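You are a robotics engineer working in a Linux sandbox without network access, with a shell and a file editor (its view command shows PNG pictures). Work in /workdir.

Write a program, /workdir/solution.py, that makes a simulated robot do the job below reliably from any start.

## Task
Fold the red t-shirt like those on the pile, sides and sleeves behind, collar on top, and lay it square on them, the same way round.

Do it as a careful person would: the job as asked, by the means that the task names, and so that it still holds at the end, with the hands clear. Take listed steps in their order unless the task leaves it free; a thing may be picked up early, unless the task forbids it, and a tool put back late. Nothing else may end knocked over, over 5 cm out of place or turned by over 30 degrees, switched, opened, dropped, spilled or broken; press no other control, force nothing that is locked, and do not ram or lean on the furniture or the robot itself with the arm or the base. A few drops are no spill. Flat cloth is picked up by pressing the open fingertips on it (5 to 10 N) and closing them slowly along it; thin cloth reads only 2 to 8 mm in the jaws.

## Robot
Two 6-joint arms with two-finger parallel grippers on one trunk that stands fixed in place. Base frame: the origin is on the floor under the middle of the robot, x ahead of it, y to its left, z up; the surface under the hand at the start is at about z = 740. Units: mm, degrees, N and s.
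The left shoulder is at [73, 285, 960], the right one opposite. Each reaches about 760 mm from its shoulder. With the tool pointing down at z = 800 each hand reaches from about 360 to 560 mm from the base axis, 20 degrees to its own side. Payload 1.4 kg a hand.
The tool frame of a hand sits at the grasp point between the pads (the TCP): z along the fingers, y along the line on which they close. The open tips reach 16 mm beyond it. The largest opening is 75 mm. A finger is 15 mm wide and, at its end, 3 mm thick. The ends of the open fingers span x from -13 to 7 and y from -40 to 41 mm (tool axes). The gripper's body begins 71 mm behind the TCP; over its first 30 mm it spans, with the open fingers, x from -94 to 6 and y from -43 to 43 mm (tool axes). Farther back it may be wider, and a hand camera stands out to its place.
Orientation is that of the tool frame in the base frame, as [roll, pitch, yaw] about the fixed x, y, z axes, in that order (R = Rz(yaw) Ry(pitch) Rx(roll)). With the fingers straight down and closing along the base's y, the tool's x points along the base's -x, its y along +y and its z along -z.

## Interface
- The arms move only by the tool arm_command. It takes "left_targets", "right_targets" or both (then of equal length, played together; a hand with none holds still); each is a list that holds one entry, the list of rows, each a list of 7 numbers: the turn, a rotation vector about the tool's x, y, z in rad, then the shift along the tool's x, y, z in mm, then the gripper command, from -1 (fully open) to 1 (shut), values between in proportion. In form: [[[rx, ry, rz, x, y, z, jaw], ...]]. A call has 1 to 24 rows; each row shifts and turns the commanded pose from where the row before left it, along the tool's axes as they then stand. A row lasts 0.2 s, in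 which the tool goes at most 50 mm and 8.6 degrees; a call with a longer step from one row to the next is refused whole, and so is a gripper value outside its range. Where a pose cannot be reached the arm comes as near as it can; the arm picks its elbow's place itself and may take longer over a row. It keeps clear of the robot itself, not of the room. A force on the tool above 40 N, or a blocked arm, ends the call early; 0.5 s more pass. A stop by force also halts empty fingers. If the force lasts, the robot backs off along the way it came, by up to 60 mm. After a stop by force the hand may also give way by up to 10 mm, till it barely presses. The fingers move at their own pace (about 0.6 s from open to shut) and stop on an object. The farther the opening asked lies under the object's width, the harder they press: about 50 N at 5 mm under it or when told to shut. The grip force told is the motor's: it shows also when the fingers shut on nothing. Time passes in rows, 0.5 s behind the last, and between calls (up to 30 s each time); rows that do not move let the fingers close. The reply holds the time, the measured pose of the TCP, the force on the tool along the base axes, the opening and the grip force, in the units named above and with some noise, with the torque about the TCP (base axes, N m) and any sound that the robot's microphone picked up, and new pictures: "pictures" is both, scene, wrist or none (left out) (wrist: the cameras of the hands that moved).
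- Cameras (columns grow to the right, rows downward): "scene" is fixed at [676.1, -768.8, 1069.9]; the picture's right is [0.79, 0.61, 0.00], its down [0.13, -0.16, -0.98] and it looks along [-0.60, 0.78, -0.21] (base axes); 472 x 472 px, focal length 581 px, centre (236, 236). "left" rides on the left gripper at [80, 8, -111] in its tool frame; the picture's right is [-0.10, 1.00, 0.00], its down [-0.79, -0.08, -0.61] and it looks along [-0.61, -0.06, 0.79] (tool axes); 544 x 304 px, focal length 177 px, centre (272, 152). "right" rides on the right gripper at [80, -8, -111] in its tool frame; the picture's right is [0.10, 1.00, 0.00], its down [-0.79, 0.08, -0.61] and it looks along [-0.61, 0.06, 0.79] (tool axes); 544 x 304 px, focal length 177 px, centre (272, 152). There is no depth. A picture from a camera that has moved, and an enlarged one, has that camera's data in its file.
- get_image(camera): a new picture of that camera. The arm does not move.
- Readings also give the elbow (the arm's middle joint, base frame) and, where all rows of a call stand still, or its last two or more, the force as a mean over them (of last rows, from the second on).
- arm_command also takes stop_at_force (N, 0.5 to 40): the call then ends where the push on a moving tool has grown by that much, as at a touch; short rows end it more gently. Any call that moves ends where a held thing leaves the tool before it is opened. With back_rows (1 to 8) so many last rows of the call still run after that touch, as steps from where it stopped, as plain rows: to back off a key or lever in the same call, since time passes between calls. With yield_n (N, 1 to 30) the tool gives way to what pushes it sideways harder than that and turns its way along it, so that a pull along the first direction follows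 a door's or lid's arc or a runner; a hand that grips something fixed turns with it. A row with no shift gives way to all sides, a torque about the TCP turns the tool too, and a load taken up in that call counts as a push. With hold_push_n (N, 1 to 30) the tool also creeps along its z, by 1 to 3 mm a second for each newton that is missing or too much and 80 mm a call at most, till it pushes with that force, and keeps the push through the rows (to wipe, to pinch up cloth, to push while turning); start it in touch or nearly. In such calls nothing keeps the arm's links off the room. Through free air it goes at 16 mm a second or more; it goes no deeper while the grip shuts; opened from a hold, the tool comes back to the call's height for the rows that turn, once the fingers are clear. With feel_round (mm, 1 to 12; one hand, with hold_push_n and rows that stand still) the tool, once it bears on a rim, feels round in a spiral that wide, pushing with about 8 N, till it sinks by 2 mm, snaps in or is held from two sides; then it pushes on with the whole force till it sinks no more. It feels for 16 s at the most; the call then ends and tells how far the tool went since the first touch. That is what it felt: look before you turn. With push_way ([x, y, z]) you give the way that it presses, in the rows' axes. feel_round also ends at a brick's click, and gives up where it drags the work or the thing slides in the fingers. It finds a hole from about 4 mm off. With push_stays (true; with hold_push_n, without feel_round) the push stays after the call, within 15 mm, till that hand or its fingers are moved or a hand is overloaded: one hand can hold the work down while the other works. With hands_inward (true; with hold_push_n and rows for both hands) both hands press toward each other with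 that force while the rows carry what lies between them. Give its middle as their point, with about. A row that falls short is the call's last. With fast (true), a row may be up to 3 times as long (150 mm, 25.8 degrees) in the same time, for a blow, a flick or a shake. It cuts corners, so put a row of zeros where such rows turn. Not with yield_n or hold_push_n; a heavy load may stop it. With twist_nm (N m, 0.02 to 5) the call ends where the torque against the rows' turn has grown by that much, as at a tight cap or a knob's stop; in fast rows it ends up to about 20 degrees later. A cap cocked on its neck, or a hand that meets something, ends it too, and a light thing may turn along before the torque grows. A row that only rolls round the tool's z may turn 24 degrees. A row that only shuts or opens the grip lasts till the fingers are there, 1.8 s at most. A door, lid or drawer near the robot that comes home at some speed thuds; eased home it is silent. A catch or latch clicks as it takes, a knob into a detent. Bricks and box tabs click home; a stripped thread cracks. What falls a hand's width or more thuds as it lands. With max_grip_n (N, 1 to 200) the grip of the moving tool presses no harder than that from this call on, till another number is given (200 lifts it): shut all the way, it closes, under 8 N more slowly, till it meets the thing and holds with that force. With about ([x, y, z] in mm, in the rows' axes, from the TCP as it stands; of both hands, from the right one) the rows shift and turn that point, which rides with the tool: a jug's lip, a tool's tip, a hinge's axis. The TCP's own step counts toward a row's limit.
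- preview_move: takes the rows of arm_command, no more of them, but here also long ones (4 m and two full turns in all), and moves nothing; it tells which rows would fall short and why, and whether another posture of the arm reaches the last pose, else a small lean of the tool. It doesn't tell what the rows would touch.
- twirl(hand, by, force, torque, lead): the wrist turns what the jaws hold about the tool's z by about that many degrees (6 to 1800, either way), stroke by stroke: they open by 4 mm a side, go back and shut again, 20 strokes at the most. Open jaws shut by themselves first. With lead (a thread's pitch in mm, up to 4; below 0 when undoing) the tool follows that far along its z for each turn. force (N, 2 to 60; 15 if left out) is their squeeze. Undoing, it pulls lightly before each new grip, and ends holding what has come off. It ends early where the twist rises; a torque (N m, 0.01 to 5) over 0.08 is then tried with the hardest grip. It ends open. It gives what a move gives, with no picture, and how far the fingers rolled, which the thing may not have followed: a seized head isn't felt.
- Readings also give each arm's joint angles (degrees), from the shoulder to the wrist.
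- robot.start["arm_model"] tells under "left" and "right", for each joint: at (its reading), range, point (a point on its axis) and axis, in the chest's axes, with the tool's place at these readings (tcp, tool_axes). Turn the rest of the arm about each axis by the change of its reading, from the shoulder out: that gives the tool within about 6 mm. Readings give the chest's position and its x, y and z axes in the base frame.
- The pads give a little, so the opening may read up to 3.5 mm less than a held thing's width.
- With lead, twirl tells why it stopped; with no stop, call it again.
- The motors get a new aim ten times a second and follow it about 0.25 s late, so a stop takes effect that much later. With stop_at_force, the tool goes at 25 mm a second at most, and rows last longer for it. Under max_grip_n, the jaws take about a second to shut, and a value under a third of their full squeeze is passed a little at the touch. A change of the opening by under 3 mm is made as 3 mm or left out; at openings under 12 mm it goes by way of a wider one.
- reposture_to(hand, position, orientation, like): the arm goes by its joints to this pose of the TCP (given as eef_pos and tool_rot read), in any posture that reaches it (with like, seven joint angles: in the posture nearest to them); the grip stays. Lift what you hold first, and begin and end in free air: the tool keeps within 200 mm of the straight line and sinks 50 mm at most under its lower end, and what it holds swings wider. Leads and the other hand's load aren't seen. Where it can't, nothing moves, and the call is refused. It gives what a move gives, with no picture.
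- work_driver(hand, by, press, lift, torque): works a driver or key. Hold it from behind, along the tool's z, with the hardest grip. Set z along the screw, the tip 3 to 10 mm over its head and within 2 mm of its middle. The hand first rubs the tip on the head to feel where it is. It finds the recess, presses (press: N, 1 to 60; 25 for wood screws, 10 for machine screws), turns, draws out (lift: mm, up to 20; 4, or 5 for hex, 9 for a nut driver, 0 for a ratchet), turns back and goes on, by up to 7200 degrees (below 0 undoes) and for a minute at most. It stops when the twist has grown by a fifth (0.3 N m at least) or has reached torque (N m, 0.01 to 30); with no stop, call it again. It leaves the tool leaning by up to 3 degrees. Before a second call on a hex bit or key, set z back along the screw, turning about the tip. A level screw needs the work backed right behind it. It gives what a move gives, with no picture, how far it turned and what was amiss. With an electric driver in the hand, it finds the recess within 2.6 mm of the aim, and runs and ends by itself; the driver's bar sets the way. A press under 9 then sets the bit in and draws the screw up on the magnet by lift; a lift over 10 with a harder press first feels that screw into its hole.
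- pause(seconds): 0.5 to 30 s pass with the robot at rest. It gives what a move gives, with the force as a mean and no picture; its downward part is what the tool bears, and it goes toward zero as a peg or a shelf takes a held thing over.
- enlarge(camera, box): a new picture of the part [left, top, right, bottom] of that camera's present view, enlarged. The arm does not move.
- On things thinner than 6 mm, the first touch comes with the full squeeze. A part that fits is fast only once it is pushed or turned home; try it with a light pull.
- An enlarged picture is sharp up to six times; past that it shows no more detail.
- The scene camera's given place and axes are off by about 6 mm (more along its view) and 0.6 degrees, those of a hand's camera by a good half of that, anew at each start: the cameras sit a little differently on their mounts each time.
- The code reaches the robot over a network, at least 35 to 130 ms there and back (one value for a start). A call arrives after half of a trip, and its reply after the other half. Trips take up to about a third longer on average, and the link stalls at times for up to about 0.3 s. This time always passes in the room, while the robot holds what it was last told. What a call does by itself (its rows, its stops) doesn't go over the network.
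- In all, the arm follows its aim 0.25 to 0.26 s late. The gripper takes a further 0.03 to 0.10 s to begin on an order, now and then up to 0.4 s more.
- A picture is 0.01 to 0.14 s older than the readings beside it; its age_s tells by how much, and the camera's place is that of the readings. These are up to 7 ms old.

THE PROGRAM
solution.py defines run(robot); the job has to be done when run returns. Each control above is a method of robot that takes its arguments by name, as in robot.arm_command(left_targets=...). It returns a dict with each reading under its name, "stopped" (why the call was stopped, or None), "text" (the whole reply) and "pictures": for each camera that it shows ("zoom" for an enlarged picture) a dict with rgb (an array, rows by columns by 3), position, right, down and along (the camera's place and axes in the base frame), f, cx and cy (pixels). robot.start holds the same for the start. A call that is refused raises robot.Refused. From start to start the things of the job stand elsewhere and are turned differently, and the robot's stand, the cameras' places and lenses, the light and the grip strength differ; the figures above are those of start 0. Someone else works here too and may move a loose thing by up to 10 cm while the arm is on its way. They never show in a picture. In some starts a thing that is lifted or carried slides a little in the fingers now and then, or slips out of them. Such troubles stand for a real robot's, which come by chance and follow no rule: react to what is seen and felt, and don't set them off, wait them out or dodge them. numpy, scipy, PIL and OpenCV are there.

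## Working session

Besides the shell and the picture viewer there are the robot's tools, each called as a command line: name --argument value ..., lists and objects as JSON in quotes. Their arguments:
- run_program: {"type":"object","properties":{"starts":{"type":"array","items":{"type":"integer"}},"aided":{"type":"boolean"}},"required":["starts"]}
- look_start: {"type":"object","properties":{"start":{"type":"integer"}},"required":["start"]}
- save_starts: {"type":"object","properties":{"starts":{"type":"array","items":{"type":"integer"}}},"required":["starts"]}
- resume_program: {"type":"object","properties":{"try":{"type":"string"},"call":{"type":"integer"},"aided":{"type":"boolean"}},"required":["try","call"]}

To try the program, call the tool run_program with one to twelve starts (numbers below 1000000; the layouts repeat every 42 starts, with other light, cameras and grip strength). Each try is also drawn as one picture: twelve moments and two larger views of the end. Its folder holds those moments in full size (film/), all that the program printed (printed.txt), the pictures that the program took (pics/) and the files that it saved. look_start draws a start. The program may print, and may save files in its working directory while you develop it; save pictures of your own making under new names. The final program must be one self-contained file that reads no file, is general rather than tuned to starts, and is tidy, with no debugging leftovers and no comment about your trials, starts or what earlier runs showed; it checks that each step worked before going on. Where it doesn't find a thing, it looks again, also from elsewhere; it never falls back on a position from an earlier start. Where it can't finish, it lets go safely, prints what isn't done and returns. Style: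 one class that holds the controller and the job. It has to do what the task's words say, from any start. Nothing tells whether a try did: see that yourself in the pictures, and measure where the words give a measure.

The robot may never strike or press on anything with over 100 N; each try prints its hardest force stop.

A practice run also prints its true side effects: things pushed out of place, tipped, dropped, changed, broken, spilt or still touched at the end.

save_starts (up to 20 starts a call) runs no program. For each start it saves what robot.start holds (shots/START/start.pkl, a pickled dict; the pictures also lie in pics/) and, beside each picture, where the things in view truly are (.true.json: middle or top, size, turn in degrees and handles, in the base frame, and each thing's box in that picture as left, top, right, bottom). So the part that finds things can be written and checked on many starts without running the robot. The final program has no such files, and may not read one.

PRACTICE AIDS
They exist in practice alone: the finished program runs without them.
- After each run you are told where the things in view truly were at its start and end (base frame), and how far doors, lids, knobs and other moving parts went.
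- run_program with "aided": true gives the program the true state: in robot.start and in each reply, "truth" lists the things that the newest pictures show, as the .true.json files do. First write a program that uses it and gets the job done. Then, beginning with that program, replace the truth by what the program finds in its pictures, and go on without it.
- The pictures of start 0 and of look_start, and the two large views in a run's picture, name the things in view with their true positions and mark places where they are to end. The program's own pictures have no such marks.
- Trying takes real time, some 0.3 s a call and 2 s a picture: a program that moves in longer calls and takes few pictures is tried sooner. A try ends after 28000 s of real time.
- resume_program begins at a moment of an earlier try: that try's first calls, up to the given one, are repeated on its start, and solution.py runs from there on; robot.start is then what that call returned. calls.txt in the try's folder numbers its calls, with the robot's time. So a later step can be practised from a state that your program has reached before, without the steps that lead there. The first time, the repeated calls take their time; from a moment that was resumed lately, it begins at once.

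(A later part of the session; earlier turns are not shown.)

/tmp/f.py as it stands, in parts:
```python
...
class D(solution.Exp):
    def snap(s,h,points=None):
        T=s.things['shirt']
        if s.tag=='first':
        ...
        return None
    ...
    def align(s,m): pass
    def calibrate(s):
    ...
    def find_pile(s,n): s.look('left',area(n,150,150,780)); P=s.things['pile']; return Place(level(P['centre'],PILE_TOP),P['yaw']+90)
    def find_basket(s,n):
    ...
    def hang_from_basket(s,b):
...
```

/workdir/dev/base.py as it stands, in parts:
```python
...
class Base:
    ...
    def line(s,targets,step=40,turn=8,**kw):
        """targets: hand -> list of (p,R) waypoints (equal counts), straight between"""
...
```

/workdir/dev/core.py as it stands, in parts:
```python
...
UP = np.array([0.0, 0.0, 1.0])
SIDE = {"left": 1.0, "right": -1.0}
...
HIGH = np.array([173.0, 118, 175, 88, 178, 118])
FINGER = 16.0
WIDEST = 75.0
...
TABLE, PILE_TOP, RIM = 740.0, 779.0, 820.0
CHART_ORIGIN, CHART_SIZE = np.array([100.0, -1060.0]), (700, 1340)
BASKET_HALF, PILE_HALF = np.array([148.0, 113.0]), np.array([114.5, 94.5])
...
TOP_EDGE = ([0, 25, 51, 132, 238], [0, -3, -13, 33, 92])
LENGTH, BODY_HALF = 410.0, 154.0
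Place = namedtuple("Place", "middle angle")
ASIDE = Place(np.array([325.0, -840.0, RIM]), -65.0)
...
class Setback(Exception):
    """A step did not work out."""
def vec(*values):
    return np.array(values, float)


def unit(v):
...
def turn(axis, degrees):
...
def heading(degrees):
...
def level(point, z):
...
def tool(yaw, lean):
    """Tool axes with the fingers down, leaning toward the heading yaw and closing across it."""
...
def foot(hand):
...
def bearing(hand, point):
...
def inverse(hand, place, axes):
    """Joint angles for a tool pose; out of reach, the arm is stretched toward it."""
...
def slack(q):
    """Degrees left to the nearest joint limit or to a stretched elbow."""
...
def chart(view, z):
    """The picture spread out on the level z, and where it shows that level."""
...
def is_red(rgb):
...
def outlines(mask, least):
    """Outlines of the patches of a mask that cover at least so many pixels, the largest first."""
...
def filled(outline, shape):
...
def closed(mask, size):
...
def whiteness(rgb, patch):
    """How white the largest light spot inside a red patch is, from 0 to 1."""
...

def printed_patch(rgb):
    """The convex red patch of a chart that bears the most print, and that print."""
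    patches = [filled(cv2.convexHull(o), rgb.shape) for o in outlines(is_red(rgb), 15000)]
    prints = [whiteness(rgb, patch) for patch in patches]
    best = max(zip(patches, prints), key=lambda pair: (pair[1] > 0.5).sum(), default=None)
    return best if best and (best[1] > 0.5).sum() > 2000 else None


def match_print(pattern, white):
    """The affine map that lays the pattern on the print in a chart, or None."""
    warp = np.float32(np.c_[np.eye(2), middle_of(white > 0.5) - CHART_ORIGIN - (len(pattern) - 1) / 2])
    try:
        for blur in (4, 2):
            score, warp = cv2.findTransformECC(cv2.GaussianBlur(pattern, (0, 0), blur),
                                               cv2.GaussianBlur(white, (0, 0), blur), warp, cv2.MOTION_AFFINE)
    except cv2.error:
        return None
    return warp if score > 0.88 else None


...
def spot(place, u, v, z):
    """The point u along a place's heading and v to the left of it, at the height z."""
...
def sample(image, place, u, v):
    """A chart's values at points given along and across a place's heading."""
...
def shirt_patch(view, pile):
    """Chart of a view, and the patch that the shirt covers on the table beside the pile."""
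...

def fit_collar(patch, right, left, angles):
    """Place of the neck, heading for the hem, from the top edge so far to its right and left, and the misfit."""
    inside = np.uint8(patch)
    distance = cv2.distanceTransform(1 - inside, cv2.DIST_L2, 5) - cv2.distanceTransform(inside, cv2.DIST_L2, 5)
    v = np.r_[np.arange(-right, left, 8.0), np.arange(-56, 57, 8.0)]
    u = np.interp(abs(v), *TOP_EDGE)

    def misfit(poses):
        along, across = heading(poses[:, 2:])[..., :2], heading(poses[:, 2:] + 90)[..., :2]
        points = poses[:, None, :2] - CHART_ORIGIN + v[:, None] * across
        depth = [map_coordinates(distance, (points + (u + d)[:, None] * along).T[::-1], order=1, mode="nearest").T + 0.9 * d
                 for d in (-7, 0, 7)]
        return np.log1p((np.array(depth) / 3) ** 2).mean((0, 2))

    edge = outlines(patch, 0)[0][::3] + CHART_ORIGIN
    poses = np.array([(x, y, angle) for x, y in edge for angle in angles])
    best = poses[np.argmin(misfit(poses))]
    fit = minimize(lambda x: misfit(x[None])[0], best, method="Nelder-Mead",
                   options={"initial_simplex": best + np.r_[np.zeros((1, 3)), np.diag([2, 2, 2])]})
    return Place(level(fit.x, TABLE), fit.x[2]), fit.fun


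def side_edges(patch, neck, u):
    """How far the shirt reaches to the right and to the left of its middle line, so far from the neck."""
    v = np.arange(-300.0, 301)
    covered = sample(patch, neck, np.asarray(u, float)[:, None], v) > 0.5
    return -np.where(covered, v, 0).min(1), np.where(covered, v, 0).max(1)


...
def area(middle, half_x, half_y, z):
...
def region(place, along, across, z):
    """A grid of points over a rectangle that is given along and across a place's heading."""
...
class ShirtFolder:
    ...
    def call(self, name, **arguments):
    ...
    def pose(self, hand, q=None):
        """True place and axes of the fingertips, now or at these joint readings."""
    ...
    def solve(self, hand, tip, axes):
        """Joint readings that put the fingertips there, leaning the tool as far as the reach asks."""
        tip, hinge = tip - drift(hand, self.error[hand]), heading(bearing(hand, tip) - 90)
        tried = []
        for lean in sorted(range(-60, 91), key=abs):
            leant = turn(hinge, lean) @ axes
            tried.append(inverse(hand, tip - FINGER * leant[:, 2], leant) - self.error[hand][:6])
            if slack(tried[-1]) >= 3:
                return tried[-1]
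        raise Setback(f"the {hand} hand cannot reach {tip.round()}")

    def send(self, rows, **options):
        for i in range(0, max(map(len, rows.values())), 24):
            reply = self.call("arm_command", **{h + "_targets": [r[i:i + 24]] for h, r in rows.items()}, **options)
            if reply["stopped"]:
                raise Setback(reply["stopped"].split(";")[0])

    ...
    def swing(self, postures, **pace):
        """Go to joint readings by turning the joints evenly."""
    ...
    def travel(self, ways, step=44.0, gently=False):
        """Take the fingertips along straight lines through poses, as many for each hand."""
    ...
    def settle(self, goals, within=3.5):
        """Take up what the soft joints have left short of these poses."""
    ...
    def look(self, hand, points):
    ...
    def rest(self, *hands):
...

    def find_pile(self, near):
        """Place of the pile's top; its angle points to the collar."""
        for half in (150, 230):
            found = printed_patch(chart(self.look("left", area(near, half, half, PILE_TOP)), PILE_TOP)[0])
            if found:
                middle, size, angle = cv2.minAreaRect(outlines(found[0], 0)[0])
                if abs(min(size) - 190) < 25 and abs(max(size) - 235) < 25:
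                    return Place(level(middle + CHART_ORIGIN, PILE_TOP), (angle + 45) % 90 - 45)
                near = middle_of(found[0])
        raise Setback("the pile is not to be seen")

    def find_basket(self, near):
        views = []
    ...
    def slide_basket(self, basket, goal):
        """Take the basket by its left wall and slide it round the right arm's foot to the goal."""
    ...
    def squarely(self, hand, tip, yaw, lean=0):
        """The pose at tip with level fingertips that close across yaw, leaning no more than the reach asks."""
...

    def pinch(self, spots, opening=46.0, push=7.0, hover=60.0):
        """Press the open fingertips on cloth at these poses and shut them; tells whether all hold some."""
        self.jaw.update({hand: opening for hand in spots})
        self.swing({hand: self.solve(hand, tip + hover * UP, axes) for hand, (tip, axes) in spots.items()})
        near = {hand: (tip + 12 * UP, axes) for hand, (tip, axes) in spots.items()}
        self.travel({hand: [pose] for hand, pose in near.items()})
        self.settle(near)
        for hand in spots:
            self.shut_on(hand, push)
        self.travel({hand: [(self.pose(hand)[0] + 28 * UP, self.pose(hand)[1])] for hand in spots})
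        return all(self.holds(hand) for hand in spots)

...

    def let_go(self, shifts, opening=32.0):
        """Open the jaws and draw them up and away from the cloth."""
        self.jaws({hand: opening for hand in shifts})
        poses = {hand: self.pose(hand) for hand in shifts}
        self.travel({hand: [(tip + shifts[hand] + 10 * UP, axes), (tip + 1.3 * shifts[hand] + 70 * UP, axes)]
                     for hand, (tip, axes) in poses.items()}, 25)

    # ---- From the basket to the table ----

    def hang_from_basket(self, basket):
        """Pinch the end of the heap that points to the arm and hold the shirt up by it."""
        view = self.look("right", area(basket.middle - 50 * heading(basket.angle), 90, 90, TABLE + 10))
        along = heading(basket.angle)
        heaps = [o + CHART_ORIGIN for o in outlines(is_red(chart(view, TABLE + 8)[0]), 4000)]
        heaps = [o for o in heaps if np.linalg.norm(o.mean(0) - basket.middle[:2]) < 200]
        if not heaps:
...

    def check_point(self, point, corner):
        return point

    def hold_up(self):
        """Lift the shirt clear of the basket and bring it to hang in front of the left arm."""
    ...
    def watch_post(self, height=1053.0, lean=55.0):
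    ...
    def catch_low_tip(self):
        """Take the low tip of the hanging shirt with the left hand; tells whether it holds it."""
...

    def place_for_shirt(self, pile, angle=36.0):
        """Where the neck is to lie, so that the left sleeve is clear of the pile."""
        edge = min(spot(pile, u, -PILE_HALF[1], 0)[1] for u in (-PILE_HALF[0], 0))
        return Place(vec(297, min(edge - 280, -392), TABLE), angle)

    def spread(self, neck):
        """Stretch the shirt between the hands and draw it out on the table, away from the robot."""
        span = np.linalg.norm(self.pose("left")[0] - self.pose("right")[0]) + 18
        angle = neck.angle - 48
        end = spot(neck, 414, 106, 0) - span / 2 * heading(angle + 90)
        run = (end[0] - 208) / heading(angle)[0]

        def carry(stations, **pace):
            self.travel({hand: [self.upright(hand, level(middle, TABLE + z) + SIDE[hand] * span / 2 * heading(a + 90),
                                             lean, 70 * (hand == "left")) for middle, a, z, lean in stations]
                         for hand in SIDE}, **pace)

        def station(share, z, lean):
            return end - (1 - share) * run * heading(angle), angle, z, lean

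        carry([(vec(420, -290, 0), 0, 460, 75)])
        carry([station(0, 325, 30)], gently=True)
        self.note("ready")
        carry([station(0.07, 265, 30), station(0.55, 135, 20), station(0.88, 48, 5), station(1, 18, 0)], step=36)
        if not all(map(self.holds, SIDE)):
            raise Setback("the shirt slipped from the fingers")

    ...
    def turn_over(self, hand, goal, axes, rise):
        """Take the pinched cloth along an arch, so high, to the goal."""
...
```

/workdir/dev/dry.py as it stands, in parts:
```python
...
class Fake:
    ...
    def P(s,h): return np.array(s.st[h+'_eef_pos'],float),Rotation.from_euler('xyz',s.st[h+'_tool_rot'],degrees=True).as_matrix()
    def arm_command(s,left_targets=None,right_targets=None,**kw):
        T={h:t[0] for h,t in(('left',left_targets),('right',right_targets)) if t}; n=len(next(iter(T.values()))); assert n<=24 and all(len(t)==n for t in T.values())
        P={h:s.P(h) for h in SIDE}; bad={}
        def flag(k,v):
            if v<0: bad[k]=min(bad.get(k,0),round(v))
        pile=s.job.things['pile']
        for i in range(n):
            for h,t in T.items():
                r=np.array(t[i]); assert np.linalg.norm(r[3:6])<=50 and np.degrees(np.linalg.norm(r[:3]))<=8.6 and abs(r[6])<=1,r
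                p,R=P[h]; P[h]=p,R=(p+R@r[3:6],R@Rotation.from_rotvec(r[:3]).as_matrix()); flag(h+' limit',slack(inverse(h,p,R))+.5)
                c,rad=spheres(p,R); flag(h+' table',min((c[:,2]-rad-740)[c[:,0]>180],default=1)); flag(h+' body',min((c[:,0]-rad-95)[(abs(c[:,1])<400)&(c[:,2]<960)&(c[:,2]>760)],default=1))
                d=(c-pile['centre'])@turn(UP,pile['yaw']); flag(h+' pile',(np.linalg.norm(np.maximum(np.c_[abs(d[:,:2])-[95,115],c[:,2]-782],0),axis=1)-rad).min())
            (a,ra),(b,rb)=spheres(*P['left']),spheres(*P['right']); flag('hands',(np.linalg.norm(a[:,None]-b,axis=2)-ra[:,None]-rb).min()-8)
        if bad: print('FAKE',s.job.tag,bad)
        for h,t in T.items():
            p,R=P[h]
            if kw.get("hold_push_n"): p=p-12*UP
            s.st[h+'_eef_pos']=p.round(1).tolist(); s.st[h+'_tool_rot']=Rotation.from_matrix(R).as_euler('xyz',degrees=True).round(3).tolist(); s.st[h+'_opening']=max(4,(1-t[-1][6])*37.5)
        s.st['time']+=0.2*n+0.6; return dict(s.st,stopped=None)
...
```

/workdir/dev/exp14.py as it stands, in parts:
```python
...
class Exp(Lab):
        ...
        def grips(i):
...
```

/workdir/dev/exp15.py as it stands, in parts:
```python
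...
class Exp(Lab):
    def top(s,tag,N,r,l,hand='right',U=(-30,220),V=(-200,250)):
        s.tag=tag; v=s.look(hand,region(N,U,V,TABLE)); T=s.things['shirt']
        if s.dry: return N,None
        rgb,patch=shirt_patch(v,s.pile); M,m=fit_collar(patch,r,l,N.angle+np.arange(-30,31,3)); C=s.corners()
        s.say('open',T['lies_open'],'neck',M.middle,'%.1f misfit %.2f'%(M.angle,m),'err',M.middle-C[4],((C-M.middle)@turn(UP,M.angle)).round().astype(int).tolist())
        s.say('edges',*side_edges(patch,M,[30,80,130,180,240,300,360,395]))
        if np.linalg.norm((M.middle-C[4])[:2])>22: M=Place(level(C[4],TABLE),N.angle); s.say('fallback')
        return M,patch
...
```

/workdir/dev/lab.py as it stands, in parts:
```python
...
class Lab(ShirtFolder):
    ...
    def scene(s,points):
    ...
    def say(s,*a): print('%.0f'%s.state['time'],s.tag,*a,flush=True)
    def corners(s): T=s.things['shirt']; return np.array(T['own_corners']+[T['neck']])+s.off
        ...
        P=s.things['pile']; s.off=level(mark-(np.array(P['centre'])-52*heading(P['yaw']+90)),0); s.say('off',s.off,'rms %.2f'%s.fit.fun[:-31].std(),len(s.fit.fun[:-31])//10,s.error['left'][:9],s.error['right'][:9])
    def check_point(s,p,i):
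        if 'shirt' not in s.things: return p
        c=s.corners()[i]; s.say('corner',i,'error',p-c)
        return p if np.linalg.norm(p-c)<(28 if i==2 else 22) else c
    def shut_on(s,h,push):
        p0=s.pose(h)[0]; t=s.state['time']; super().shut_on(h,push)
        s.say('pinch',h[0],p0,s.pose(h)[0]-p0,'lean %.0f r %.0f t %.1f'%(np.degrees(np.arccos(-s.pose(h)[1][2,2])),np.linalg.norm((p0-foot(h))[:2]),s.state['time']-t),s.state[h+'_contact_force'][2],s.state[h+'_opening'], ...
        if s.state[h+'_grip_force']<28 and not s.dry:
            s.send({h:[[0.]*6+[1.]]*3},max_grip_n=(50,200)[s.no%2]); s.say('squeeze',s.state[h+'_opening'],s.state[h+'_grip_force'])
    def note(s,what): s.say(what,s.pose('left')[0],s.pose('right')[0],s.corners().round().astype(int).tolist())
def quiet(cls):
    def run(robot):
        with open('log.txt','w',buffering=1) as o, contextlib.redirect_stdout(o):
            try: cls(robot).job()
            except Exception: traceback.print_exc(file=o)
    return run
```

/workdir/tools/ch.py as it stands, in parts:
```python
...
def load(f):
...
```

View /workdir/view/m.jpg

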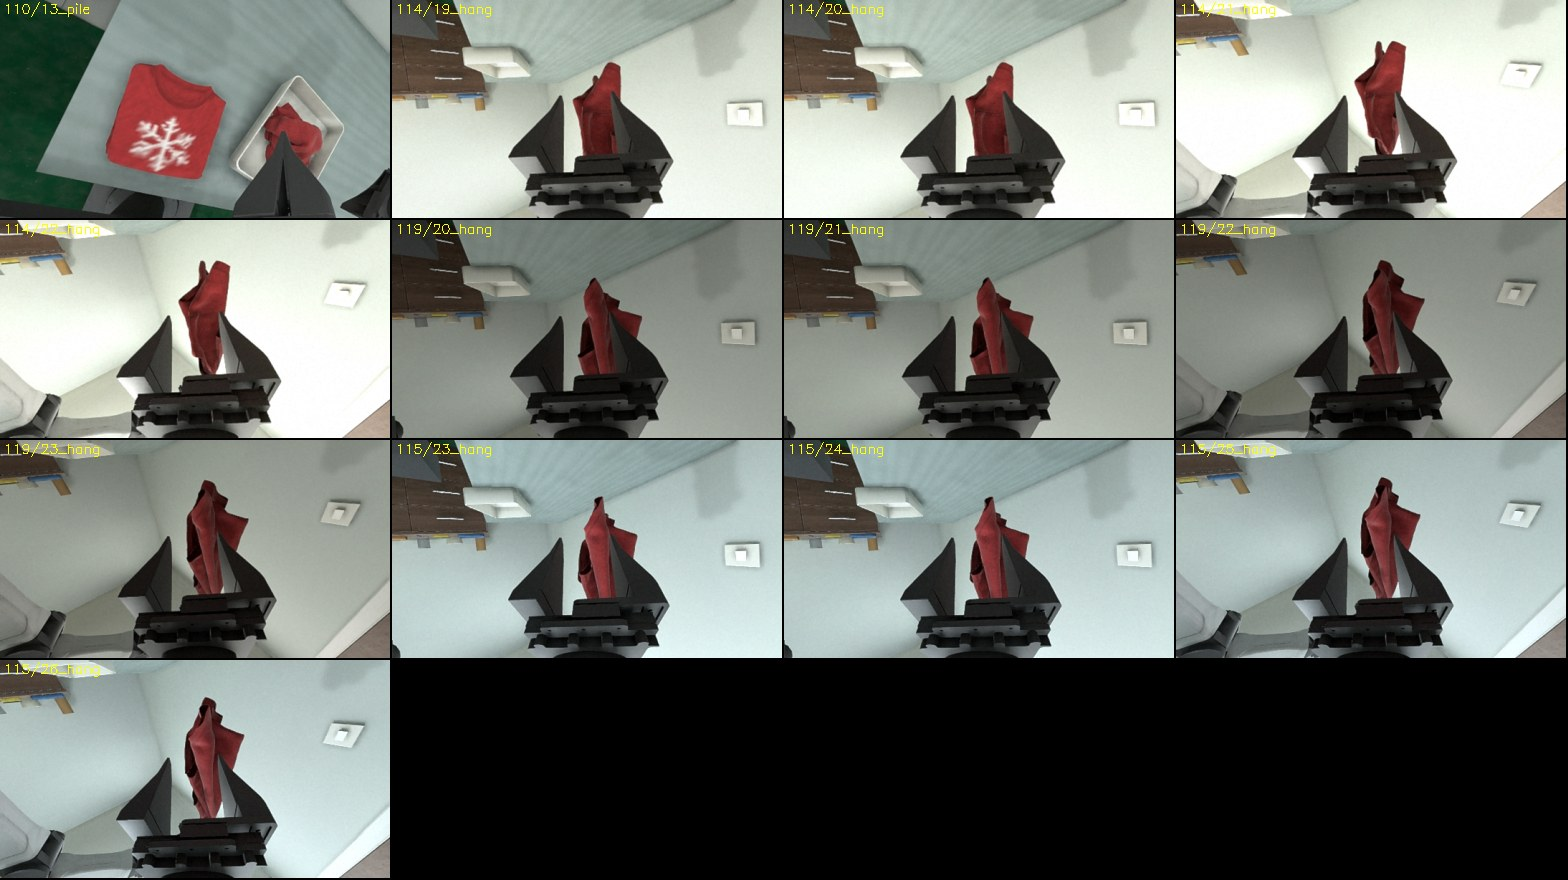

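```bash
cd /workdir && cat > /tmp/p.py <<'E'
import sys,glob; sys.path[:0]=['/workdir/dev','/workdir/tools']
from ch import *
ims=[]
for f in sorted(glob.glob('/workdir/runs/01[45]_start*/13_pile.pkl')):
    d=load(f); rgb=chart(d['view'],PILE_TOP)[0]; fd=printed_patch(rgb); m,s,a=cv2.minAreaRect(outlines(fd[0],0)[0]); P=d['things']['pile']
    e=(np.r_[m+CHART_ORIGIN,0]-P['centre']-d['off'])@turn(UP,P['yaw']+90)
    print(f[-24:-12],np.round(s),e[:2].round(1),round((a+45)%90-45-P['yaw']-90,1),d['off'].round(1))
E
python3 /tmp/p.py; cat runs/015_start110/log.txt | head -3 | cut -c1-300; cat /tmp/f.py
```

```text
014_start100 [226. 185.] [-1.8  1. ] -0.0 [0.3 1.5 0. ]
014_start101 [220. 188.] [-7.  -0.2] -0.2 [1.6 5.3 0. ]
014_start102 [221. 183.] [-1.3 -1.3] -0.9 [2.6 6.9 0. ]
014_start103 [222. 187.] [-3.7 -1.7] 0.1 [1.  0.1 0. ]
014_start104 [184. 220.] [-6.4 -3.3] 0.0 [2.4 9.3 0. ]
014_start105 [225. 184.] [-5.1 -1.1] 0.6 [2.5 4.9 0. ]
014_start106 [223. 187.] [-4.7 -1. ] 0.0 [-0.5 -3.2  0. ]
014_start107 [181. 221.] [-4.1  0.8] 0.3 [1.3 0.7 0. ]
/014_start96 [184. 219.] [-8.9 -1.5] -0.0 [2.1 8.8 0. ]
/014_start97 [190. 222.] [-1.4 -0.8] -1.0 [2.4 8.8 0. ]
/014_start98 [207. 166.] [  96.9 -325.1] 1.3 [0.9 5.4 0. ]
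/014_start99 [185. 220.] [-6.7 -2.3] 0.3 [0.7 0.1 0. ]
015_start108 [187. 224.] [-4.4 -0.5] 0.1 [2.1 1.1 0. ]
015_start109 [220. 183.] [-8.1 -2.2] 0.3 [1.2 3.5 0. ]
015_start110 [207. 175.] [  59.9 -305.1] -11.9 [1.3 3.3 0. ]
015_start111 [184. 222.] [-6.3 -4. ] 0.3 [ 2.4 -0.6  0. ]
015_start112 [182. 221.] [-4.3 -2.2] 0.6 [0.3 3.1 0. ]
015_start113 [220. 187.] [-7.4 -1.1] -0.7 [2.1 3.5 0. ]
015_start114 [222. 182.] [-6.6 -3.5] 0.1 [0.7 5.1 0. ]
015_start115 [185. 223.] [-5.3 -0.8] 0.2 [3.1 0.4 0. ]
015_start116 [220. 184.] [-8.6 -0.1] 0.2 [1.3 2.7 0. ]
015_start117 [224. 188.] [-6.1 -0.1] 0.1 [1.8 5.8 0. ]
015_start118 [184. 220.] [-8.   1.6] 0.8 [2.5 4.5 0. ]
015_start119 [225. 184.] [-2.5 -1.2] -0.0 [ 0.7 -1.   0. ]
0 cal A0
54 cal off [1.3 3.3 0. ] rms 0.32 12 [ 0.2  0.2  0.5 -0.1  0.3 -0.1 -0.9 -0.1 -6.2] [ 0.2 -0.2  0.8 -0.6 -0.7 -1.7  5.  -0.2  0.4]
Traceback (most recent call last):
import sys; sys.path.insert(0,'/workdir/dev')
from dry import *
class D(solution.Exp):
    def snap(s,h,points=None):
        T=s.things['shirt']
        if s.tag=='first':
            N=s.N; T['own_corners']=[list(spot(N,u,v,745)) for u,v in((410,152),(145,96),(92,-238),(92,238))]; T['neck']=list(N.middle); T['lies_open']=.9
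        return None
    def fit_errors(s,x): return np.array(s.things['pile']['centre'])-[52,0,0]
    def align(s,m): pass
    def calibrate(s):
        s.jaw={h:0. for h in SIDE}; s.rest(*SIDE); return s.fit_errors(0)
    def find_pile(s,n): s.look('left',area(n,150,150,780)); P=s.things['pile']; return Place(level(P['centre'],PILE_TOP),P['yaw']+90)
    def find_basket(s,n):
        s.look('right',area(n.middle,150,130,790)); B=s.things['basket']; return ASIDE if n is ASIDE else Place(level(B['centre'],RIM),(B['yaw']+90)%180-90)
    def hang_from_basket(s,b):
        s.look("right", area(b.middle - 50 * heading(b.angle), 90, 90, TABLE + 10))
        p=level(b.middle-72*heading(b.angle)-61*heading(b.angle+90),746); return s.pinch({'right':(p,s.pose("right", s.solve("right", p + 10 * UP, tool(b.angle, 0)))[1])},45,hover=130)
    def sight_low_tip(s,b=None):
        p,R=s.pose('left'); e=p+R@vec(80,0,-127); s.things['shirt']['own_corners'][0]=[410,-170,950]; return e,unit(vec(410,-170,950)-e)
import traceback
for n in map(int,sys.argv[1:]):
    os.makedirs(f'/tmp/fk/start{n}',exist_ok=True); os.chdir(f'/tmp/fk/start{n}'); f=Fake(n); j=f.job=D(f); print('=====',n,j.things['pile']['centre'],j.things['pile']['yaw']+90)
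    try: j.job()
    except Exception: print('Error',j.tag,traceback.format_exc()[-150:].replace('\n',' '))
    print('===== t',round(f.st['time']))
```

```bash
cd /workdir && cp dev/core.py dev/core15.py && python3 - <<'E'
import re
p='/workdir/dev/core.py'; s=open(p).read()
def sub(a,b,n=1):
    global s
    assert s.count(a)>=1,a
    s=s.replace(a,b) if n==0 else s.replace(a,b,n)
def cut(a,b,new):
    global s
    i=s.index(a); j=s.index(b,i) if b else len(s); s=s[:i]+new+s[j:]
cut('def printed_patch','def match_print','''def printed_patch(rgb):
    """The red patch of a chart that encloses the most print, and that print."""
    patches = [filled(o, rgb.shape) for o in outlines(closed(is_red(rgb), 13), 15000)]
    prints = [whiteness(rgb, patch) for patch in patches]
    best = max(zip(patches, prints), key=lambda pair: (pair[1] > 0.5).sum(), default=None)
    return best if best and (best[1] > 0.5).sum() > 2000 else None


''')
cut('def fit_collar','def side_edges','''def top_edge(right, left):
    """Points of the shirt's top edge, so far to the right and left, with the way into the cloth."""
    v = np.r_[np.arange(-right, left + 1, 8.0), np.arange(-56, 57, 8.0)]
    return np.c_[np.interp(abs(v), *TOP_EDGE), v, 1.1 + 0 * v, 0 * v]


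def side_seams():
    return np.array([(u, side * BODY_HALF, 0, -side) for u in np.arange(210.0, 380, 12) for side in (-1, 1)])


def fit_edge(patch, edge, near, reach=70.0, swing=24):
    """Place of the neck, heading for the hem, at which these edge points fit the patch best, and the misfit."""
    inside = np.uint8(patch)
    distance = cv2.distanceTransform(1 - inside, cv2.DIST_L2, 5) - cv2.distanceTransform(inside, cv2.DIST_L2, 5)

    def misfit(poses):
        along, across = heading(poses[:, 2:])[..., :2], heading(poses[:, 2:] + 90)[..., :2]
        total = 0
        for depth in (-6, 0, 6):
            u, v = (edge[:, :2] + depth * edge[:, 2:]).T[..., None]
            points = poses[:, None, :2] - CHART_ORIGIN + u * along + v * across
            total += np.log1p(((map_coordinates(distance, points.T[::-1], order=1, mode="nearest") + depth) / 3) ** 2)
        return total.mean(0) / 3

    border = outlines(patch, 0)[0][::3] + CHART_ORIGIN
    border = np.r_[border[np.linalg.norm(border - near.middle[:2], axis=1) < reach], [near.middle[:2]]]
    poses = np.array([(x, y, near.angle + a) for x, y in border for a in range(-swing, swing + 1, 3)])
    best = poses[np.argmin(misfit(poses))]
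    fit = minimize(lambda x: misfit(x[None])[0], best, method="Nelder-Mead",
                   options={"initial_simplex": best + np.r_[np.zeros((1, 3)), np.diag([2, 2, 2])]})
    return Place(level(fit.x, TABLE), fit.x[2]), fit.fun


def sleeve_spot(patch, neck, side):
    """Where to pinch the sleeve on this side: so far along and out from the neck."""
    u, v = np.arange(20.0, 250), np.arange(BODY_HALF - 20, 280)
    covered = sample(patch, neck, u[:, None], side * v) > 0.5
    wide = np.flatnonzero(covered.sum(0) > 28)
    if not len(wide) or v[wide[-1]] < BODY_HALF + 25:
        raise Setback("a sleeve does not lie spread out")
    out = min(wide[-1] - 24, 194 - int(v[0]))
    return u[covered[:, out + 10:out + 20].any(1)].mean(), v[out]


''')
cut('        for lean in sorted(range(-60, 91), key=abs):','    def send(','''        for lean in sorted(range(-60, 91), key=abs):
            leant = turn(hinge, lean) @ axes
            for _ in range(4):
                q = inverse(hand, tip - FINGER * leant[:, 2], leant) - self.error[hand][:6]
                if abs(q[5]) < HIGH[5] - 4:
                    break
                leant = leant @ turn(UP, SIDE[hand] * (q[5] - np.sign(q[5]) * (HIGH[5] - 6)))
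            if slack(q) >= 3:
                return q
        raise Setback(f"the {hand} hand cannot reach {tip.round()}")

''')
sub('        tried = []\n','')
cut('    def find_pile','    def find_basket','''    def find_pile(self, near):
        """Place of the pile's top; its angle points to the collar."""
        for half in (150, 230):
            found = printed_patch(chart(self.look("left", area(near, half, half, PILE_TOP)), PILE_TOP)[0])
            if found:
                middle, size, angle = cv2.minAreaRect(outlines(found[0], 0)[0])
                near, angle = level(middle + CHART_ORIGIN, PILE_TOP), (angle + 45) % 90 - 45
                if abs(min(size) - 185) < 15 and abs(max(size) - 223) < 15:
                    return Place(near + 4 * heading(angle), angle)
        raise Setback("the pile is not to be seen")

''')
cut('    def pinch(','    # ---- From the basket','''    def pinch(self, spots, opening=46.0, push=6.5, hover=60.0):
        """Press the open fingertips on cloth at these poses and shut them; tells whether all hold some."""
        self.jaw.update({hand: opening for hand in spots})
        self.swing({hand: self.solve(hand, tip + hover * UP, axes) for hand, (tip, axes) in spots.items()})
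        near = {hand: (tip + 12 * UP, axes) for hand, (tip, axes) in spots.items()}
        self.travel({hand: [pose] for hand, pose in near.items()})
        self.settle(near)
        ways = {hand: self.shut_on(hand, push) for hand in spots}
        self.travel({hand: [(self.pose(hand)[0] - 22 * way + 12 * UP, self.pose(hand)[1])] for hand, way in ways.items()})
        return all(map(self.holds, spots))

    def shut_on(self, hand, push):
        """Shut the jaws along the table; the soft wrist would skid if the push were not aimed back at the arm."""
        tip, axes = self.pose(hand)
        tilt = 5 + 0.75 * np.degrees(np.arccos(-axes[2, 2]))
        way = turn(heading(bearing(hand, tip) + 90), tilt) @ -UP
        jaws = np.r_[np.full(5, self.jaw[hand]), np.linspace(self.jaw[hand], 0, 7)[1:], 0]
        self.jaw[hand] = 0.0
        for rows in (jaws, np.zeros(3)):
            reply = self.call("arm_command", hold_push_n=float(-push * way[2]), push_way=(way @ axes).tolist(),
                              **{hand + "_targets": [[[0.0] * 6 + [1 - 2 * float(o) / WIDEST] for o in rows]]})
            if not reply["stopped"]:
                break
        return way

    def pinch_firmly(self, spots, inward, opening=46.0):
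        """Pinch; where that catches nothing, try again a little farther into the cloth."""
        for again in range(3):
            if self.pinch({hand: (tip + 6 * again * inward, axes) for hand, (tip, axes) in spots.items()},
                          opening + 6 * again, 6.5 + 1.5 * again):
                return
            self.let_go({hand: np.zeros(3) for hand in spots}, 44.0)
        raise Setback("the fingers catch no cloth")

    def let_go(self, shifts, opening=32.0, rise=6.0):
        """Open the jaws, draw them off the cloth by these shifts and lift them."""
        self.jaws({hand: opening for hand in shifts})
        poses = {hand: self.pose(hand) for hand in shifts}
        self.travel({hand: [(tip + shifts[hand] + rise * UP, axes), (tip + 1.2 * shifts[hand] + 70 * UP, axes)]
                     for hand, (tip, axes) in poses.items()}, 25)

''')
sub('''level(middle, TABLE + z) + SIDE[hand] * span / 2 * heading(a + 90),
                                             lean, 70 * (hand == "left")) for middle, a, z, lean in stations]''','''level(middle, TABLE + z + 4 * SIDE[hand]) + SIDE[hand] * span / 2 * heading(a + 90),
                                             lean, rolls[hand]) for middle, a, z, lean in stations]''')
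sub('station(1, 18, 0)','station(1, 22, 0)')
sub('def spread(self, neck):','def spread(self, neck, rolls):')
cut('    def place_for_shirt','    def spread','''    def place_for_shirt(self, x, angle, margin):
        """Where the neck is to lie, so that the left sleeve is clear of the pile."""
        edge = min(spot(self.pile, u, -PILE_HALF[1], 0)[1] for u in (-PILE_HALF[0], 0))
        return Place(vec(x, edge - margin, TABLE), angle)

''')
s+='''
    def put_down(self, neck):
        """Let go of the spread shirt with both hands."""
        self.jaws({"left": 40.0, "right": 44.0})
        ways = {}
        for hand in SIDE:
            tip, axes = self.pose(hand)
            back = -35 * axes[:, 2] + 8 * UP if hand == "left" else 14 * heading(neck.angle - 70) + 10 * UP
            ways[hand] = [(tip + back, axes), (tip + 1.5 * back + 70 * UP, axes)]
        self.travel(ways, 25)

    # ---- Folding ----

    def survey(self, near, along, across):
        """The patch that the shirt covers, seen from above with the left hand out of the way."""
        self.jaw = {hand: 0.0 for hand in SIDE}
        points = region(near, along, across, TABLE)
        self.swing({"left": self.solve("left", vec(380, 70, 1000), tool(-70, 25))})
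        return shirt_patch(self.look("right", points), self.pile)[1]

    def take_top(self, neck, across, opening=46.0, inset=4.0):
        """Pinch the top edge with both hands, so far to the left and right of the neck."""
        along = max(np.interp(abs(v), *TOP_EDGE) for v in across.values()) + opening / 2 + inset
        tips = {hand: spot(neck, along, v, TABLE + 8 + 4 * (hand == "left")) for hand, v in across.items()}
        spots = {"left": self.squarely("left", tips["left"], bearing("left", tips["left"])),
                 "right": self.squarely("right", tips["right"], neck.angle - 65)}
        self.pinch_firmly(spots, heading(neck.angle), opening)
        self.grips = {hand: (across[hand], turn(UP, -neck.angle) @ axes) for hand, (_, axes) in spots.items()}
        return along

    def carry(self, stations, **pace):
        """Take the held top edge through stations: a place, how far along it, a height and a stretch."""
        self.travel({hand: [(spot(place, u, v + SIDE[hand] * stretch, z), turn(UP, place.angle) @ axes)
                            for place, u, z, stretch in stations] for hand, (v, axes) in self.grips.items()}, **pace)
        if not all(map(self.holds, SIDE)):
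            raise Setback("the shirt slipped from the fingers")

    def shake_out(self, neck, goal):
        """Lift the shirt by its shoulders and lay it flat, face down, with the neck at the goal."""
        held = self.take_top(neck, {"left": 132.0, "right": -132.0})
        drop = LENGTH - held - 20
        self.carry([(neck, held + 45, TABLE + 130, 0), (goal, 200, TABLE + drop + 70, 3)], step=36)
        self.carry([(goal, 425, TABLE + drop + 42, 4)], gently=True)
        self.note("hangs")
        self.carry([(goal, 415, TABLE + drop - 8, 4), (goal, 218, TABLE + 0.52 * drop, 4),
                    (goal, held + 25, TABLE + 46, 4), (goal, held, TABLE + 20, 4)], step=33)
        self.let_go({hand: -20 * heading(goal.angle) for hand in SIDE}, 36.0, 10)

    def fold_sleeve(self, neck, patch, side, half):
        """Turn a sleeve and its side over onto the back, till the fold lies so far from the middle line."""
        u, v = sleeve_spot(patch, neck, side)
        inward = -side * heading(neck.angle + 90)
        self.pinch_firmly({"right": self.squarely("right", spot(neck, u, side * v, TABLE + 6), neck.angle)}, inward)
        axes = tool(neck.angle, 0)
        goal = spot(neck, 136, side * (2 * half - (v - 23) + 18), TABLE + (20 if side < 0 else 26))
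        self.turn_over("right", goal, axes, 0.7 * (v - 23 - half))
        edge = self.fold_edge(neck, side)
        self.travel({"right": [(goal + np.clip(2 * (edge - half), 0, 60) * inward, axes)]}, 25)
        self.fold_edge(neck, side)
        self.let_go({"right": 14 * inward}, 34.0, 10)

    def fold_edge(self, neck, side):
        """How far from the middle line the fold lies that the right hand is making."""
        rgb, seen = chart(self.snap("right"), TABLE + 8)
        v = np.arange(50.0, 200)
        bare = sample(seen & ~is_red(rgb), neck, np.arange(60.0, 111, 5)[:, None], side * v) > 0.5
        bare = np.minimum(bare[:, :-6], bare[:, 6:])
        return np.median(v[bare.argmax(1)])

    def fold_hem(self, neck, side, half):
        inward = -side * heading(neck.angle + 90)
        self.pinch_firmly({"right": self.squarely("right", spot(neck, 345, side * 124, TABLE + 6), neck.angle)}, inward)
        self.turn_over("right", spot(neck, 345, side * (2 * half - 101), TABLE + 18), self.pose("right")[1], 22)
        self.let_go({"right": 40 * inward}, 30.0, 0)

    def draw_near(self, neck, shift):
        """Drag the collar end of the strip toward the left arm."""
        tip = spot(neck, 40, 62, TABLE + 8)
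        self.pinch_firmly({"right": self.squarely("right", tip, neck.angle - 90)}, heading(neck.angle))
        self.travel({"right": [(level(tip + shift, TABLE + 14), self.pose("right")[1] @ turn(UP, np.linalg.norm(shift) / 4))]}, 20)
        self.let_go({"right": np.zeros(3)}, 44.0)

    def lay_on_pile(self, neck, held, opening, loose, stroke):
        """Hang the strip over the pile, lay its lower half toward the robot and its upper half back over that."""
        pile, top = self.pile, self.pile.middle[2]
        drop = LENGTH - held
        end = PILE_HALF[0] - 9 - held - opening / 2
        self.carry([(neck, held + 45, TABLE + 130, 0), (neck._replace(angle=neck.angle - 6), 90, TABLE + drop + 70, -loose)], step=36)
        self.carry([(pile, -8, top + drop + 32, -loose)], gently=True)
        self.note("over")
        self.carry([(pile, -18, top + drop - 24, -loose), (pile, -125, top + 218, -loose / 2)], step=30)
        self.note("low")
        self.carry([(pile, -35, top + 135, 0), (pile, end, top + 30, 3)], step=30)
        self.note("set")
        self.let_go({hand: stroke * heading(pile.angle) for hand in SIDE}, 30.0, 0)
'''
open(p,'w').write(s)
p='/workdir/dev/lab.py'; s=open(p).read()
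cut('    def check_point','def quiet','''    def check_point(s,p,i):
        if 'shirt' in s.things: s.say('corner',i,'error',p-s.corners()[i])
        return p
    def shut_on(s,h,push):
        p0=s.pose(h)[0]; t=s.state['time']; w=super().shut_on(h,push); b=bearing(h,p0)
        s.say('pinch',h[0],p0.round(),'slide',((s.pose(h)[0]-p0)@turn(UP,b)).round(),'lean %.0f r %.0f t %.1f'%(np.degrees(np.arccos(-s.pose(h)[1][2,2])),np.linalg.norm((p0-foot(h))[:2]),s.state['time']-t),s.state[h+'_contact_force'][2],s.state[h+'_opening'],s.state[h+'_grip_force']); return w
    def local(s,P,p): return ((p-P.middle)@turn(UP,P.angle)).round().astype(int).tolist()
    def note(s,what):
        P=s.pile if what in('over','low','set','end') else s.N
        s.say(what,s.local(P,np.array([s.pose(h)[0] for h in SIDE])),s.local(P,s.corners()))
        if what=='over': s.scene(np.r_[area(P.middle,120,130,760),area(P.middle,120,130,1200)])
        if what=='low': s.scene(np.r_[area(P.middle,140,130,760),area(P.middle,140,130,1000)]); s.snap('left')
        if what=='set': s.snap('left'); s.snap('right')
''')
open(p,'w').write(s)
E
cat > solution.py <<'E'
import sys; sys.path.insert(0,'/workdir/dev')
from lab import *
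#      roll hem HW  drag op loose stroke
PLAN={120:(-100,0,86,0,46,0,55),121:(-100,0,86,1,46,14,55),122:(-100,1,86,0,36,0,55),123:(-100,0,82,1,36,14,30),
      124:(-60,0,90,0,46,14,55),125:(-60,1,90,1,46,0,55),127:(-60,0,82,0,46,0,30),128:(-60,0,86,1,36,0,55),
      129:(0,0,86,0,36,14,55),130:(0,1,86,1,46,14,30),131:(-100,1,90,0,46,14,70),132:(-100,0,86,1,46,0,70)}
class Exp(Lab):
    def see(s,tag,N,edge,U,V):
        s.tag=tag; patch=s.survey(N,U,V)
        if s.dry: return N,patch
        M,m=fit_edge(patch,edge,N); s.say('open',s.things['shirt']['lies_open'],'neck',s.local(N,M.middle)[:2],'%.1f misfit %.2f'%(M.angle,m),s.local(M,s.corners()),patch.sum())
        s.say('edges',*[e.astype(int) for e in side_edges(patch,M,[30,60,100,140,180,240,300,360])]); return M,patch
    def fold_edge(s,N,side):
        e=95. if s.dry else super().fold_edge(N,side); s.say('edge',e,s.local(N,s.pose('right')[0])); return e
    def job(s):
        roll,hem,HW,drag,op,loose,stroke=PLAN[s.no]; s.say(PLAN[s.no])
        mark=s.calibrate(); s.align(mark)
        s.tag='pile'; s.pile=pile=s.find_pile(mark+vec(50,0,0)); P=s.things['pile']; s.say(pile.middle,s.local(pile,P['centre']+s.off),'%.1f'%(pile.angle-P['yaw']-90)); s.rest('left')
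        s.tag='basket'; home=s.find_basket(Place(vec(420,-310,RIM),0))
        s.slide_basket(home,ASIDE)
        s.tag='aside'; basket=s.find_basket(ASIDE)
        s.tag='heap'; s.watch_post()
        for i in range(2):
            if s.hang_from_basket(basket): break
            s.let_go({'right':vec(0,0,40)})
        s.hold_up(); s.tag='hang'
        for i in range(3):
            if s.catch_low_tip(): break
        else: return
        s.say('caught',((s.corners()[0]-s.pose('left')[0])@s.pose('left')[1]).round(),'span %.0f'%np.linalg.norm(s.pose('left')[0]-s.pose('right')[0]))
        s.tag='lay'; N=s.place_for_shirt(297,36,275); s.N=N=Place(vec(297,min(N.middle[1],-392),TABLE),36); s.spread(N,{'left':70,'right':roll}); s.note('laid'); s.put_down(N)
        N,patch=s.see('first',N,top_edge(110,238),(-30,220),(-220,250))
        s.tag='shake'; s.N=M=s.place_for_shirt(262,20,268); s.shake_out(N,M)
        N,patch=s.see('flat',M,np.r_[top_edge(125,125),side_seams()],(-30,420),(-230,230)); s.N=N
        for side in (-1,1):
            if hem: s.tag='hem'; s.fold_hem(N,side,HW-8)
            s.tag='sleeve'; s.fold_sleeve(N,patch,side,HW)
        M,patch=s.see('strip',N,top_edge(66,66),(-30,420),(-130,150)); N=Place(M.middle,N.angle)
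        far=np.linalg.norm((spot(N,30,72,0)-foot('left'))[:2])
        if drag or far>668:
            s.tag='drag'; d=(far-595)*unit(level(foot('left')-spot(N,30,72,0),0)); s.draw_near(N,d)
            N,patch=s.see('dragged',Place(N.middle+d,N.angle-np.linalg.norm(d)/4),top_edge(66,66),(-30,220),(-130,150))
        w=np.clip(np.median(side_edges(patch,N,[30,40,50]),1),72,104); N=Place(spot(N,0,(w[1]-w[0])/2,TABLE),N.angle); v=w.mean()-15; s.say('w',w)
        s.tag='lift'; held=s.take_top(N,{'left':v,'right':-v},op); s.lay_on_pile(N,held,op,loose,stroke)
        s.tag='end'; s.rest('right'); s.look('left',area(pile.middle,160,150,790)); s.scene(area(pile.middle,150,150,790)); s.note('end'); T=s.things['shirt']; s.say('box',s.local(pile,np.array(T['corners'])+s.off),T['top_z'],T['lies_open'],s.local(pile,s.things['pile']['centre']+s.off)); s.rest('left')
        s.tag='back'; s.slide_basket(s.find_basket(ASIDE),home); s.rest('right')
run=quiet(Exp)
E
python3 - <<'E'
p='/tmp/f.py'; s=open(p).read()
i=s.index('    def snap('); j=s.index('    def fit_errors')
s=s[:i]+'''    def snap(s,h,points=None): return None
    def survey(s,N,U,V):
        s.jaw={h:0. for h in SIDE}; s.swing({"left": s.solve("left", vec(380, 70, 1000), tool(-70, 25))}); s.look('right',region(N,U,V,TABLE))
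        h=[(0,0),(-13,51),(33,132),(92,238),(185,198),(169,162),(410,152)] if s.tag in('first','flat') else [(0,0),(-13,51),(8,86),(410,95)]
        pts=h+[(u,-v) for u,v in h[::-1]]
        return filled(np.int32([spot(N,u,v,0)[:2]-CHART_ORIGIN for u,v in pts]),CHART_SIZE[::-1])
'''+s[j:]
open('/workdir/tools/f.py','w').write(s)
E
python3 /tmp/p.py | head -14 | tail -5; python3 -W ignore tools/f.py 120 121 122 123 124 125 127 128 129 130 131 132 | grep -E "=====|FAKE|Error"
```

```text
/014_start97 [190. 222.] [-1.4 -0.8] -1.0 [2.4 8.8 0. ]
/014_start98 [182. 220.] [-3.9 -1.7] -0.4 [0.9 5.4 0. ]
/014_start99 [185. 219.] [-6.7 -2.3] 0.3 [0.7 0.1 0. ]
015_start108 [186. 224.] [-4.4 -0.5] 0.1 [2.1 1.1 0. ]
015_start109 [219. 182.] [-8.2 -2.3] 0.5 [1.2 3.5 0. ]
===== 120 [361.0, 0.0, 771.0] -1.0
Error sleeve core.py", line 392, in solve     raise Setback(f"the {hand} hand cannot reach {tip.round()}") core.Setback: the right hand cannot reach [nan nan nan] 
===== t 114
===== 121 [357.0, -12.0, 771.0] 9.0
Error sleeve core.py", line 392, in solve     raise Setback(f"the {hand} hand cannot reach {tip.round()}") core.Setback: the right hand cannot reach [nan nan nan] 
===== t 109
===== 122 [347.0, -21.0, 771.0] 6.0
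Error shake core.py", line 392, in solve     raise Setback(f"the {hand} hand cannot reach {tip.round()}") core.Setback: the right hand cannot reach [nan nan nan] 
===== t 90
===== 123 [347.0, -18.0, 771.0] 4.0
Error shake core.py", line 392, in solve     raise Setback(f"the {hand} hand cannot reach {tip.round()}") core.Setback: the right hand cannot reach [nan nan nan] 
===== t 91
===== 124 [352.0, 2.0, 771.0] -3.0
Error sleeve core.py", line 392, in solve     raise Setback(f"the {hand} hand cannot reach {tip.round()}") core.Setback: the right hand cannot reach [nan nan nan] 
===== t 113
===== 125 [350.0, 4.0, 771.0] -2.0
Error sleeve core.py", line 392, in solve     raise Setback(f"the {hand} hand cannot reach {tip.round()}") core.Setback: the right hand cannot reach [nan nan nan] 
===== t 117
===== 127 [361.0, -17.0, 771.0] 0.0
Error sleeve core.py", line 392, in solve     raise Setback(f"the {hand} hand cannot reach {tip.round()}") core.Setback: the right hand cannot reach [nan nan nan] 
===== t 109
===== 128 [368.0, 5.0, 771.0] 1.0
Error sleeve core.py", line 392, in solve     raise Setback(f"the {hand} hand cannot reach {tip.round()}") core.Setback: the right hand cannot reach [nan nan nan] 
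===== t 106
===== 129 [360.0, -21.0, 771.0] 9.0
Error sleeve core.py", line 392, in solve     raise Setback(f"the {hand} hand cannot reach {tip.round()}") core.Setback: the right hand cannot reach [nan nan nan] 
===== t 109
===== 130 [355.0, -13.0, 771.0] -6.0
Error sleeve core.py", line 392, in solve     raise Setback(f"the {hand} hand cannot reach {tip.round()}") core.Setback: the right hand cannot reach [nan nan nan] 
===== t 118
===== 131 [357.0, -35.0, 771.0] 12.0
Error sleeve core.py", line 392, in solve     raise Setback(f"the {hand} hand cannot reach {tip.round()}") core.Setback: the right hand cannot reach [nan nan nan] 
===== t 124
===== 132 [358.0, -30.0, 771.0] 1.0
Error sleeve core.py", line 392, in solve     raise Setback(f"the {hand} hand cannot reach {tip.round()}") core.Setback: the right hand cannot reach [nan nan nan] 
===== t 115
```

```bash
cd /workdir && sed -i 's/np.degrees(np.arccos(-axes\[2, 2\]))/np.degrees(np.arccos(min(-axes[2, 2], 1)))/' dev/core.py && sed -i 's/if kw.get("hold_push_n"): p=p-12\*UP/if kw.get("hold_push_n"): p=p-12*UP/' dev/dry.py && python3 -W ignore tools/f.py 120 121 122 123 124 125 127 128 129 130 131 132 | grep -E "=====|FAKE|Error" | tr '\n' ' ' | sed 's/===== 1/\n1/g'
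```

```text
120 [361.0, 0.0, 771.0] -1.0 ===== t 187 
121 [357.0, -12.0, 771.0] 9.0 FAKE lift {'hands': -1} FAKE lift {'hands': -1} FAKE lift {'hands': -5} FAKE lift {'hands': -15} FAKE lift {'hands': -12} ===== t 200 
122 [347.0, -21.0, 771.0] 6.0 ===== t 213 
123 [347.0, -18.0, 771.0] 4.0 FAKE lift {'hands': -1} FAKE lift {'hands': -5} FAKE lift {'hands': -5} FAKE lift {'hands': -3} FAKE lift {'hands': -6} FAKE lift {'hands': -1} FAKE lift {'hands': -17} FAKE lift {'hands': -14} ===== t 203 
124 [352.0, 2.0, 771.0] -3.0 FAKE lift {'hands': -1} ===== t 185 
125 [350.0, 4.0, 771.0] -2.0 FAKE lift {'hands': -1} FAKE lift {'hands': -3} FAKE lift {'hands': -3} FAKE lift {'hands': -1} FAKE lift {'hands': -6} FAKE lift {'hands': -1} FAKE lift {'hands': 0} FAKE lift {'hands': -2} ===== t 215 
127 [361.0, -17.0, 771.0] 0.0 ===== t 183 
128 [368.0, 5.0, 771.0] 1.0 FAKE lift {'hands': -4} FAKE lift {'hands': -4} FAKE lift {'hands': -2} FAKE lift {'hands': -5} FAKE lift {'hands': -1} FAKE lift {'hands': -4} FAKE lift {'hands': -4} ===== t 196 
129 [360.0, -21.0, 771.0] 9.0 ===== t 181 
130 [355.0, -13.0, 771.0] -6.0 FAKE lift {'hands': -1} FAKE lift {'hands': -2} FAKE lift {'hands': 0} FAKE lift {'hands': -3} FAKE lift {'hands': -7} FAKE lift {'hands': -6} ===== t 216 
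131 [357.0, -35.0, 771.0] 12.0 FAKE lift {'hands': -1} FAKE lift {'hands': -1} FAKE lift {'hands': -3} FAKE lift {'hands': -13} FAKE lift {'hands': -11} ===== t 223 
132 [358.0, -30.0, 771.0] 1.0 FAKE lift {'hands': -2} FAKE lift {'hands': -2} FAKE lift {'hands': -1} FAKE lift {'hands': -4} FAKE lift {'hands': -2} FAKE lift {'hands': -2} ===== t 204 
```

```bash
cd /workdir && python3 - <<'E'
p='/workdir/dev/core.py'; s=open(p).read()
i=s.index('        tilt = 5 + 0.75'); j=s.index('        jaws = np.r_[np.full(5')
s=s[:i]+'        way = unit(-UP - 0.8 * level(axes[:, 2], 0) - 0.1 * heading(bearing(hand, tip)) - 0.4 * (1 + axes[2, 2]) * level(axes[:, 2], 0))\n'+s[j:]
s=s.replace('''bearing("left", tips["left"])),
                 "right": self.squarely("right", tips["right"], neck.angle - 65)}''','''bearing("left", tips["left"]), 30),
                 "right": self.squarely("right", tips["right"], neck.angle - 65, -10)}''')
open(p,'w').write(s)
E
python3 -W ignore tools/f.py 120 121 122 123 124 125 127 128 129 130 131 132 | grep -E "=====|FAKE|Error" | tr '\n' ' ' | sed 's/===== 1/\n1/g'
```

```text
120 [361.0, 0.0, 771.0] -1.0 ===== t 187 
121 [357.0, -12.0, 771.0] 9.0 ===== t 200 
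122 [347.0, -21.0, 771.0] 6.0 ===== t 214 
123 [347.0, -18.0, 771.0] 4.0 ===== t 203 
124 [352.0, 2.0, 771.0] -3.0 ===== t 185 
125 [350.0, 4.0, 771.0] -2.0 ===== t 216 
127 [361.0, -17.0, 771.0] 0.0 ===== t 183 
128 [368.0, 5.0, 771.0] 1.0 ===== t 196 
129 [360.0, -21.0, 771.0] 9.0 ===== t 182 
130 [355.0, -13.0, 771.0] -6.0 ===== t 216 
131 [357.0, -35.0, 771.0] 12.0 ===== t 223 
132 [358.0, -30.0, 771.0] 1.0 ===== t 204 
```

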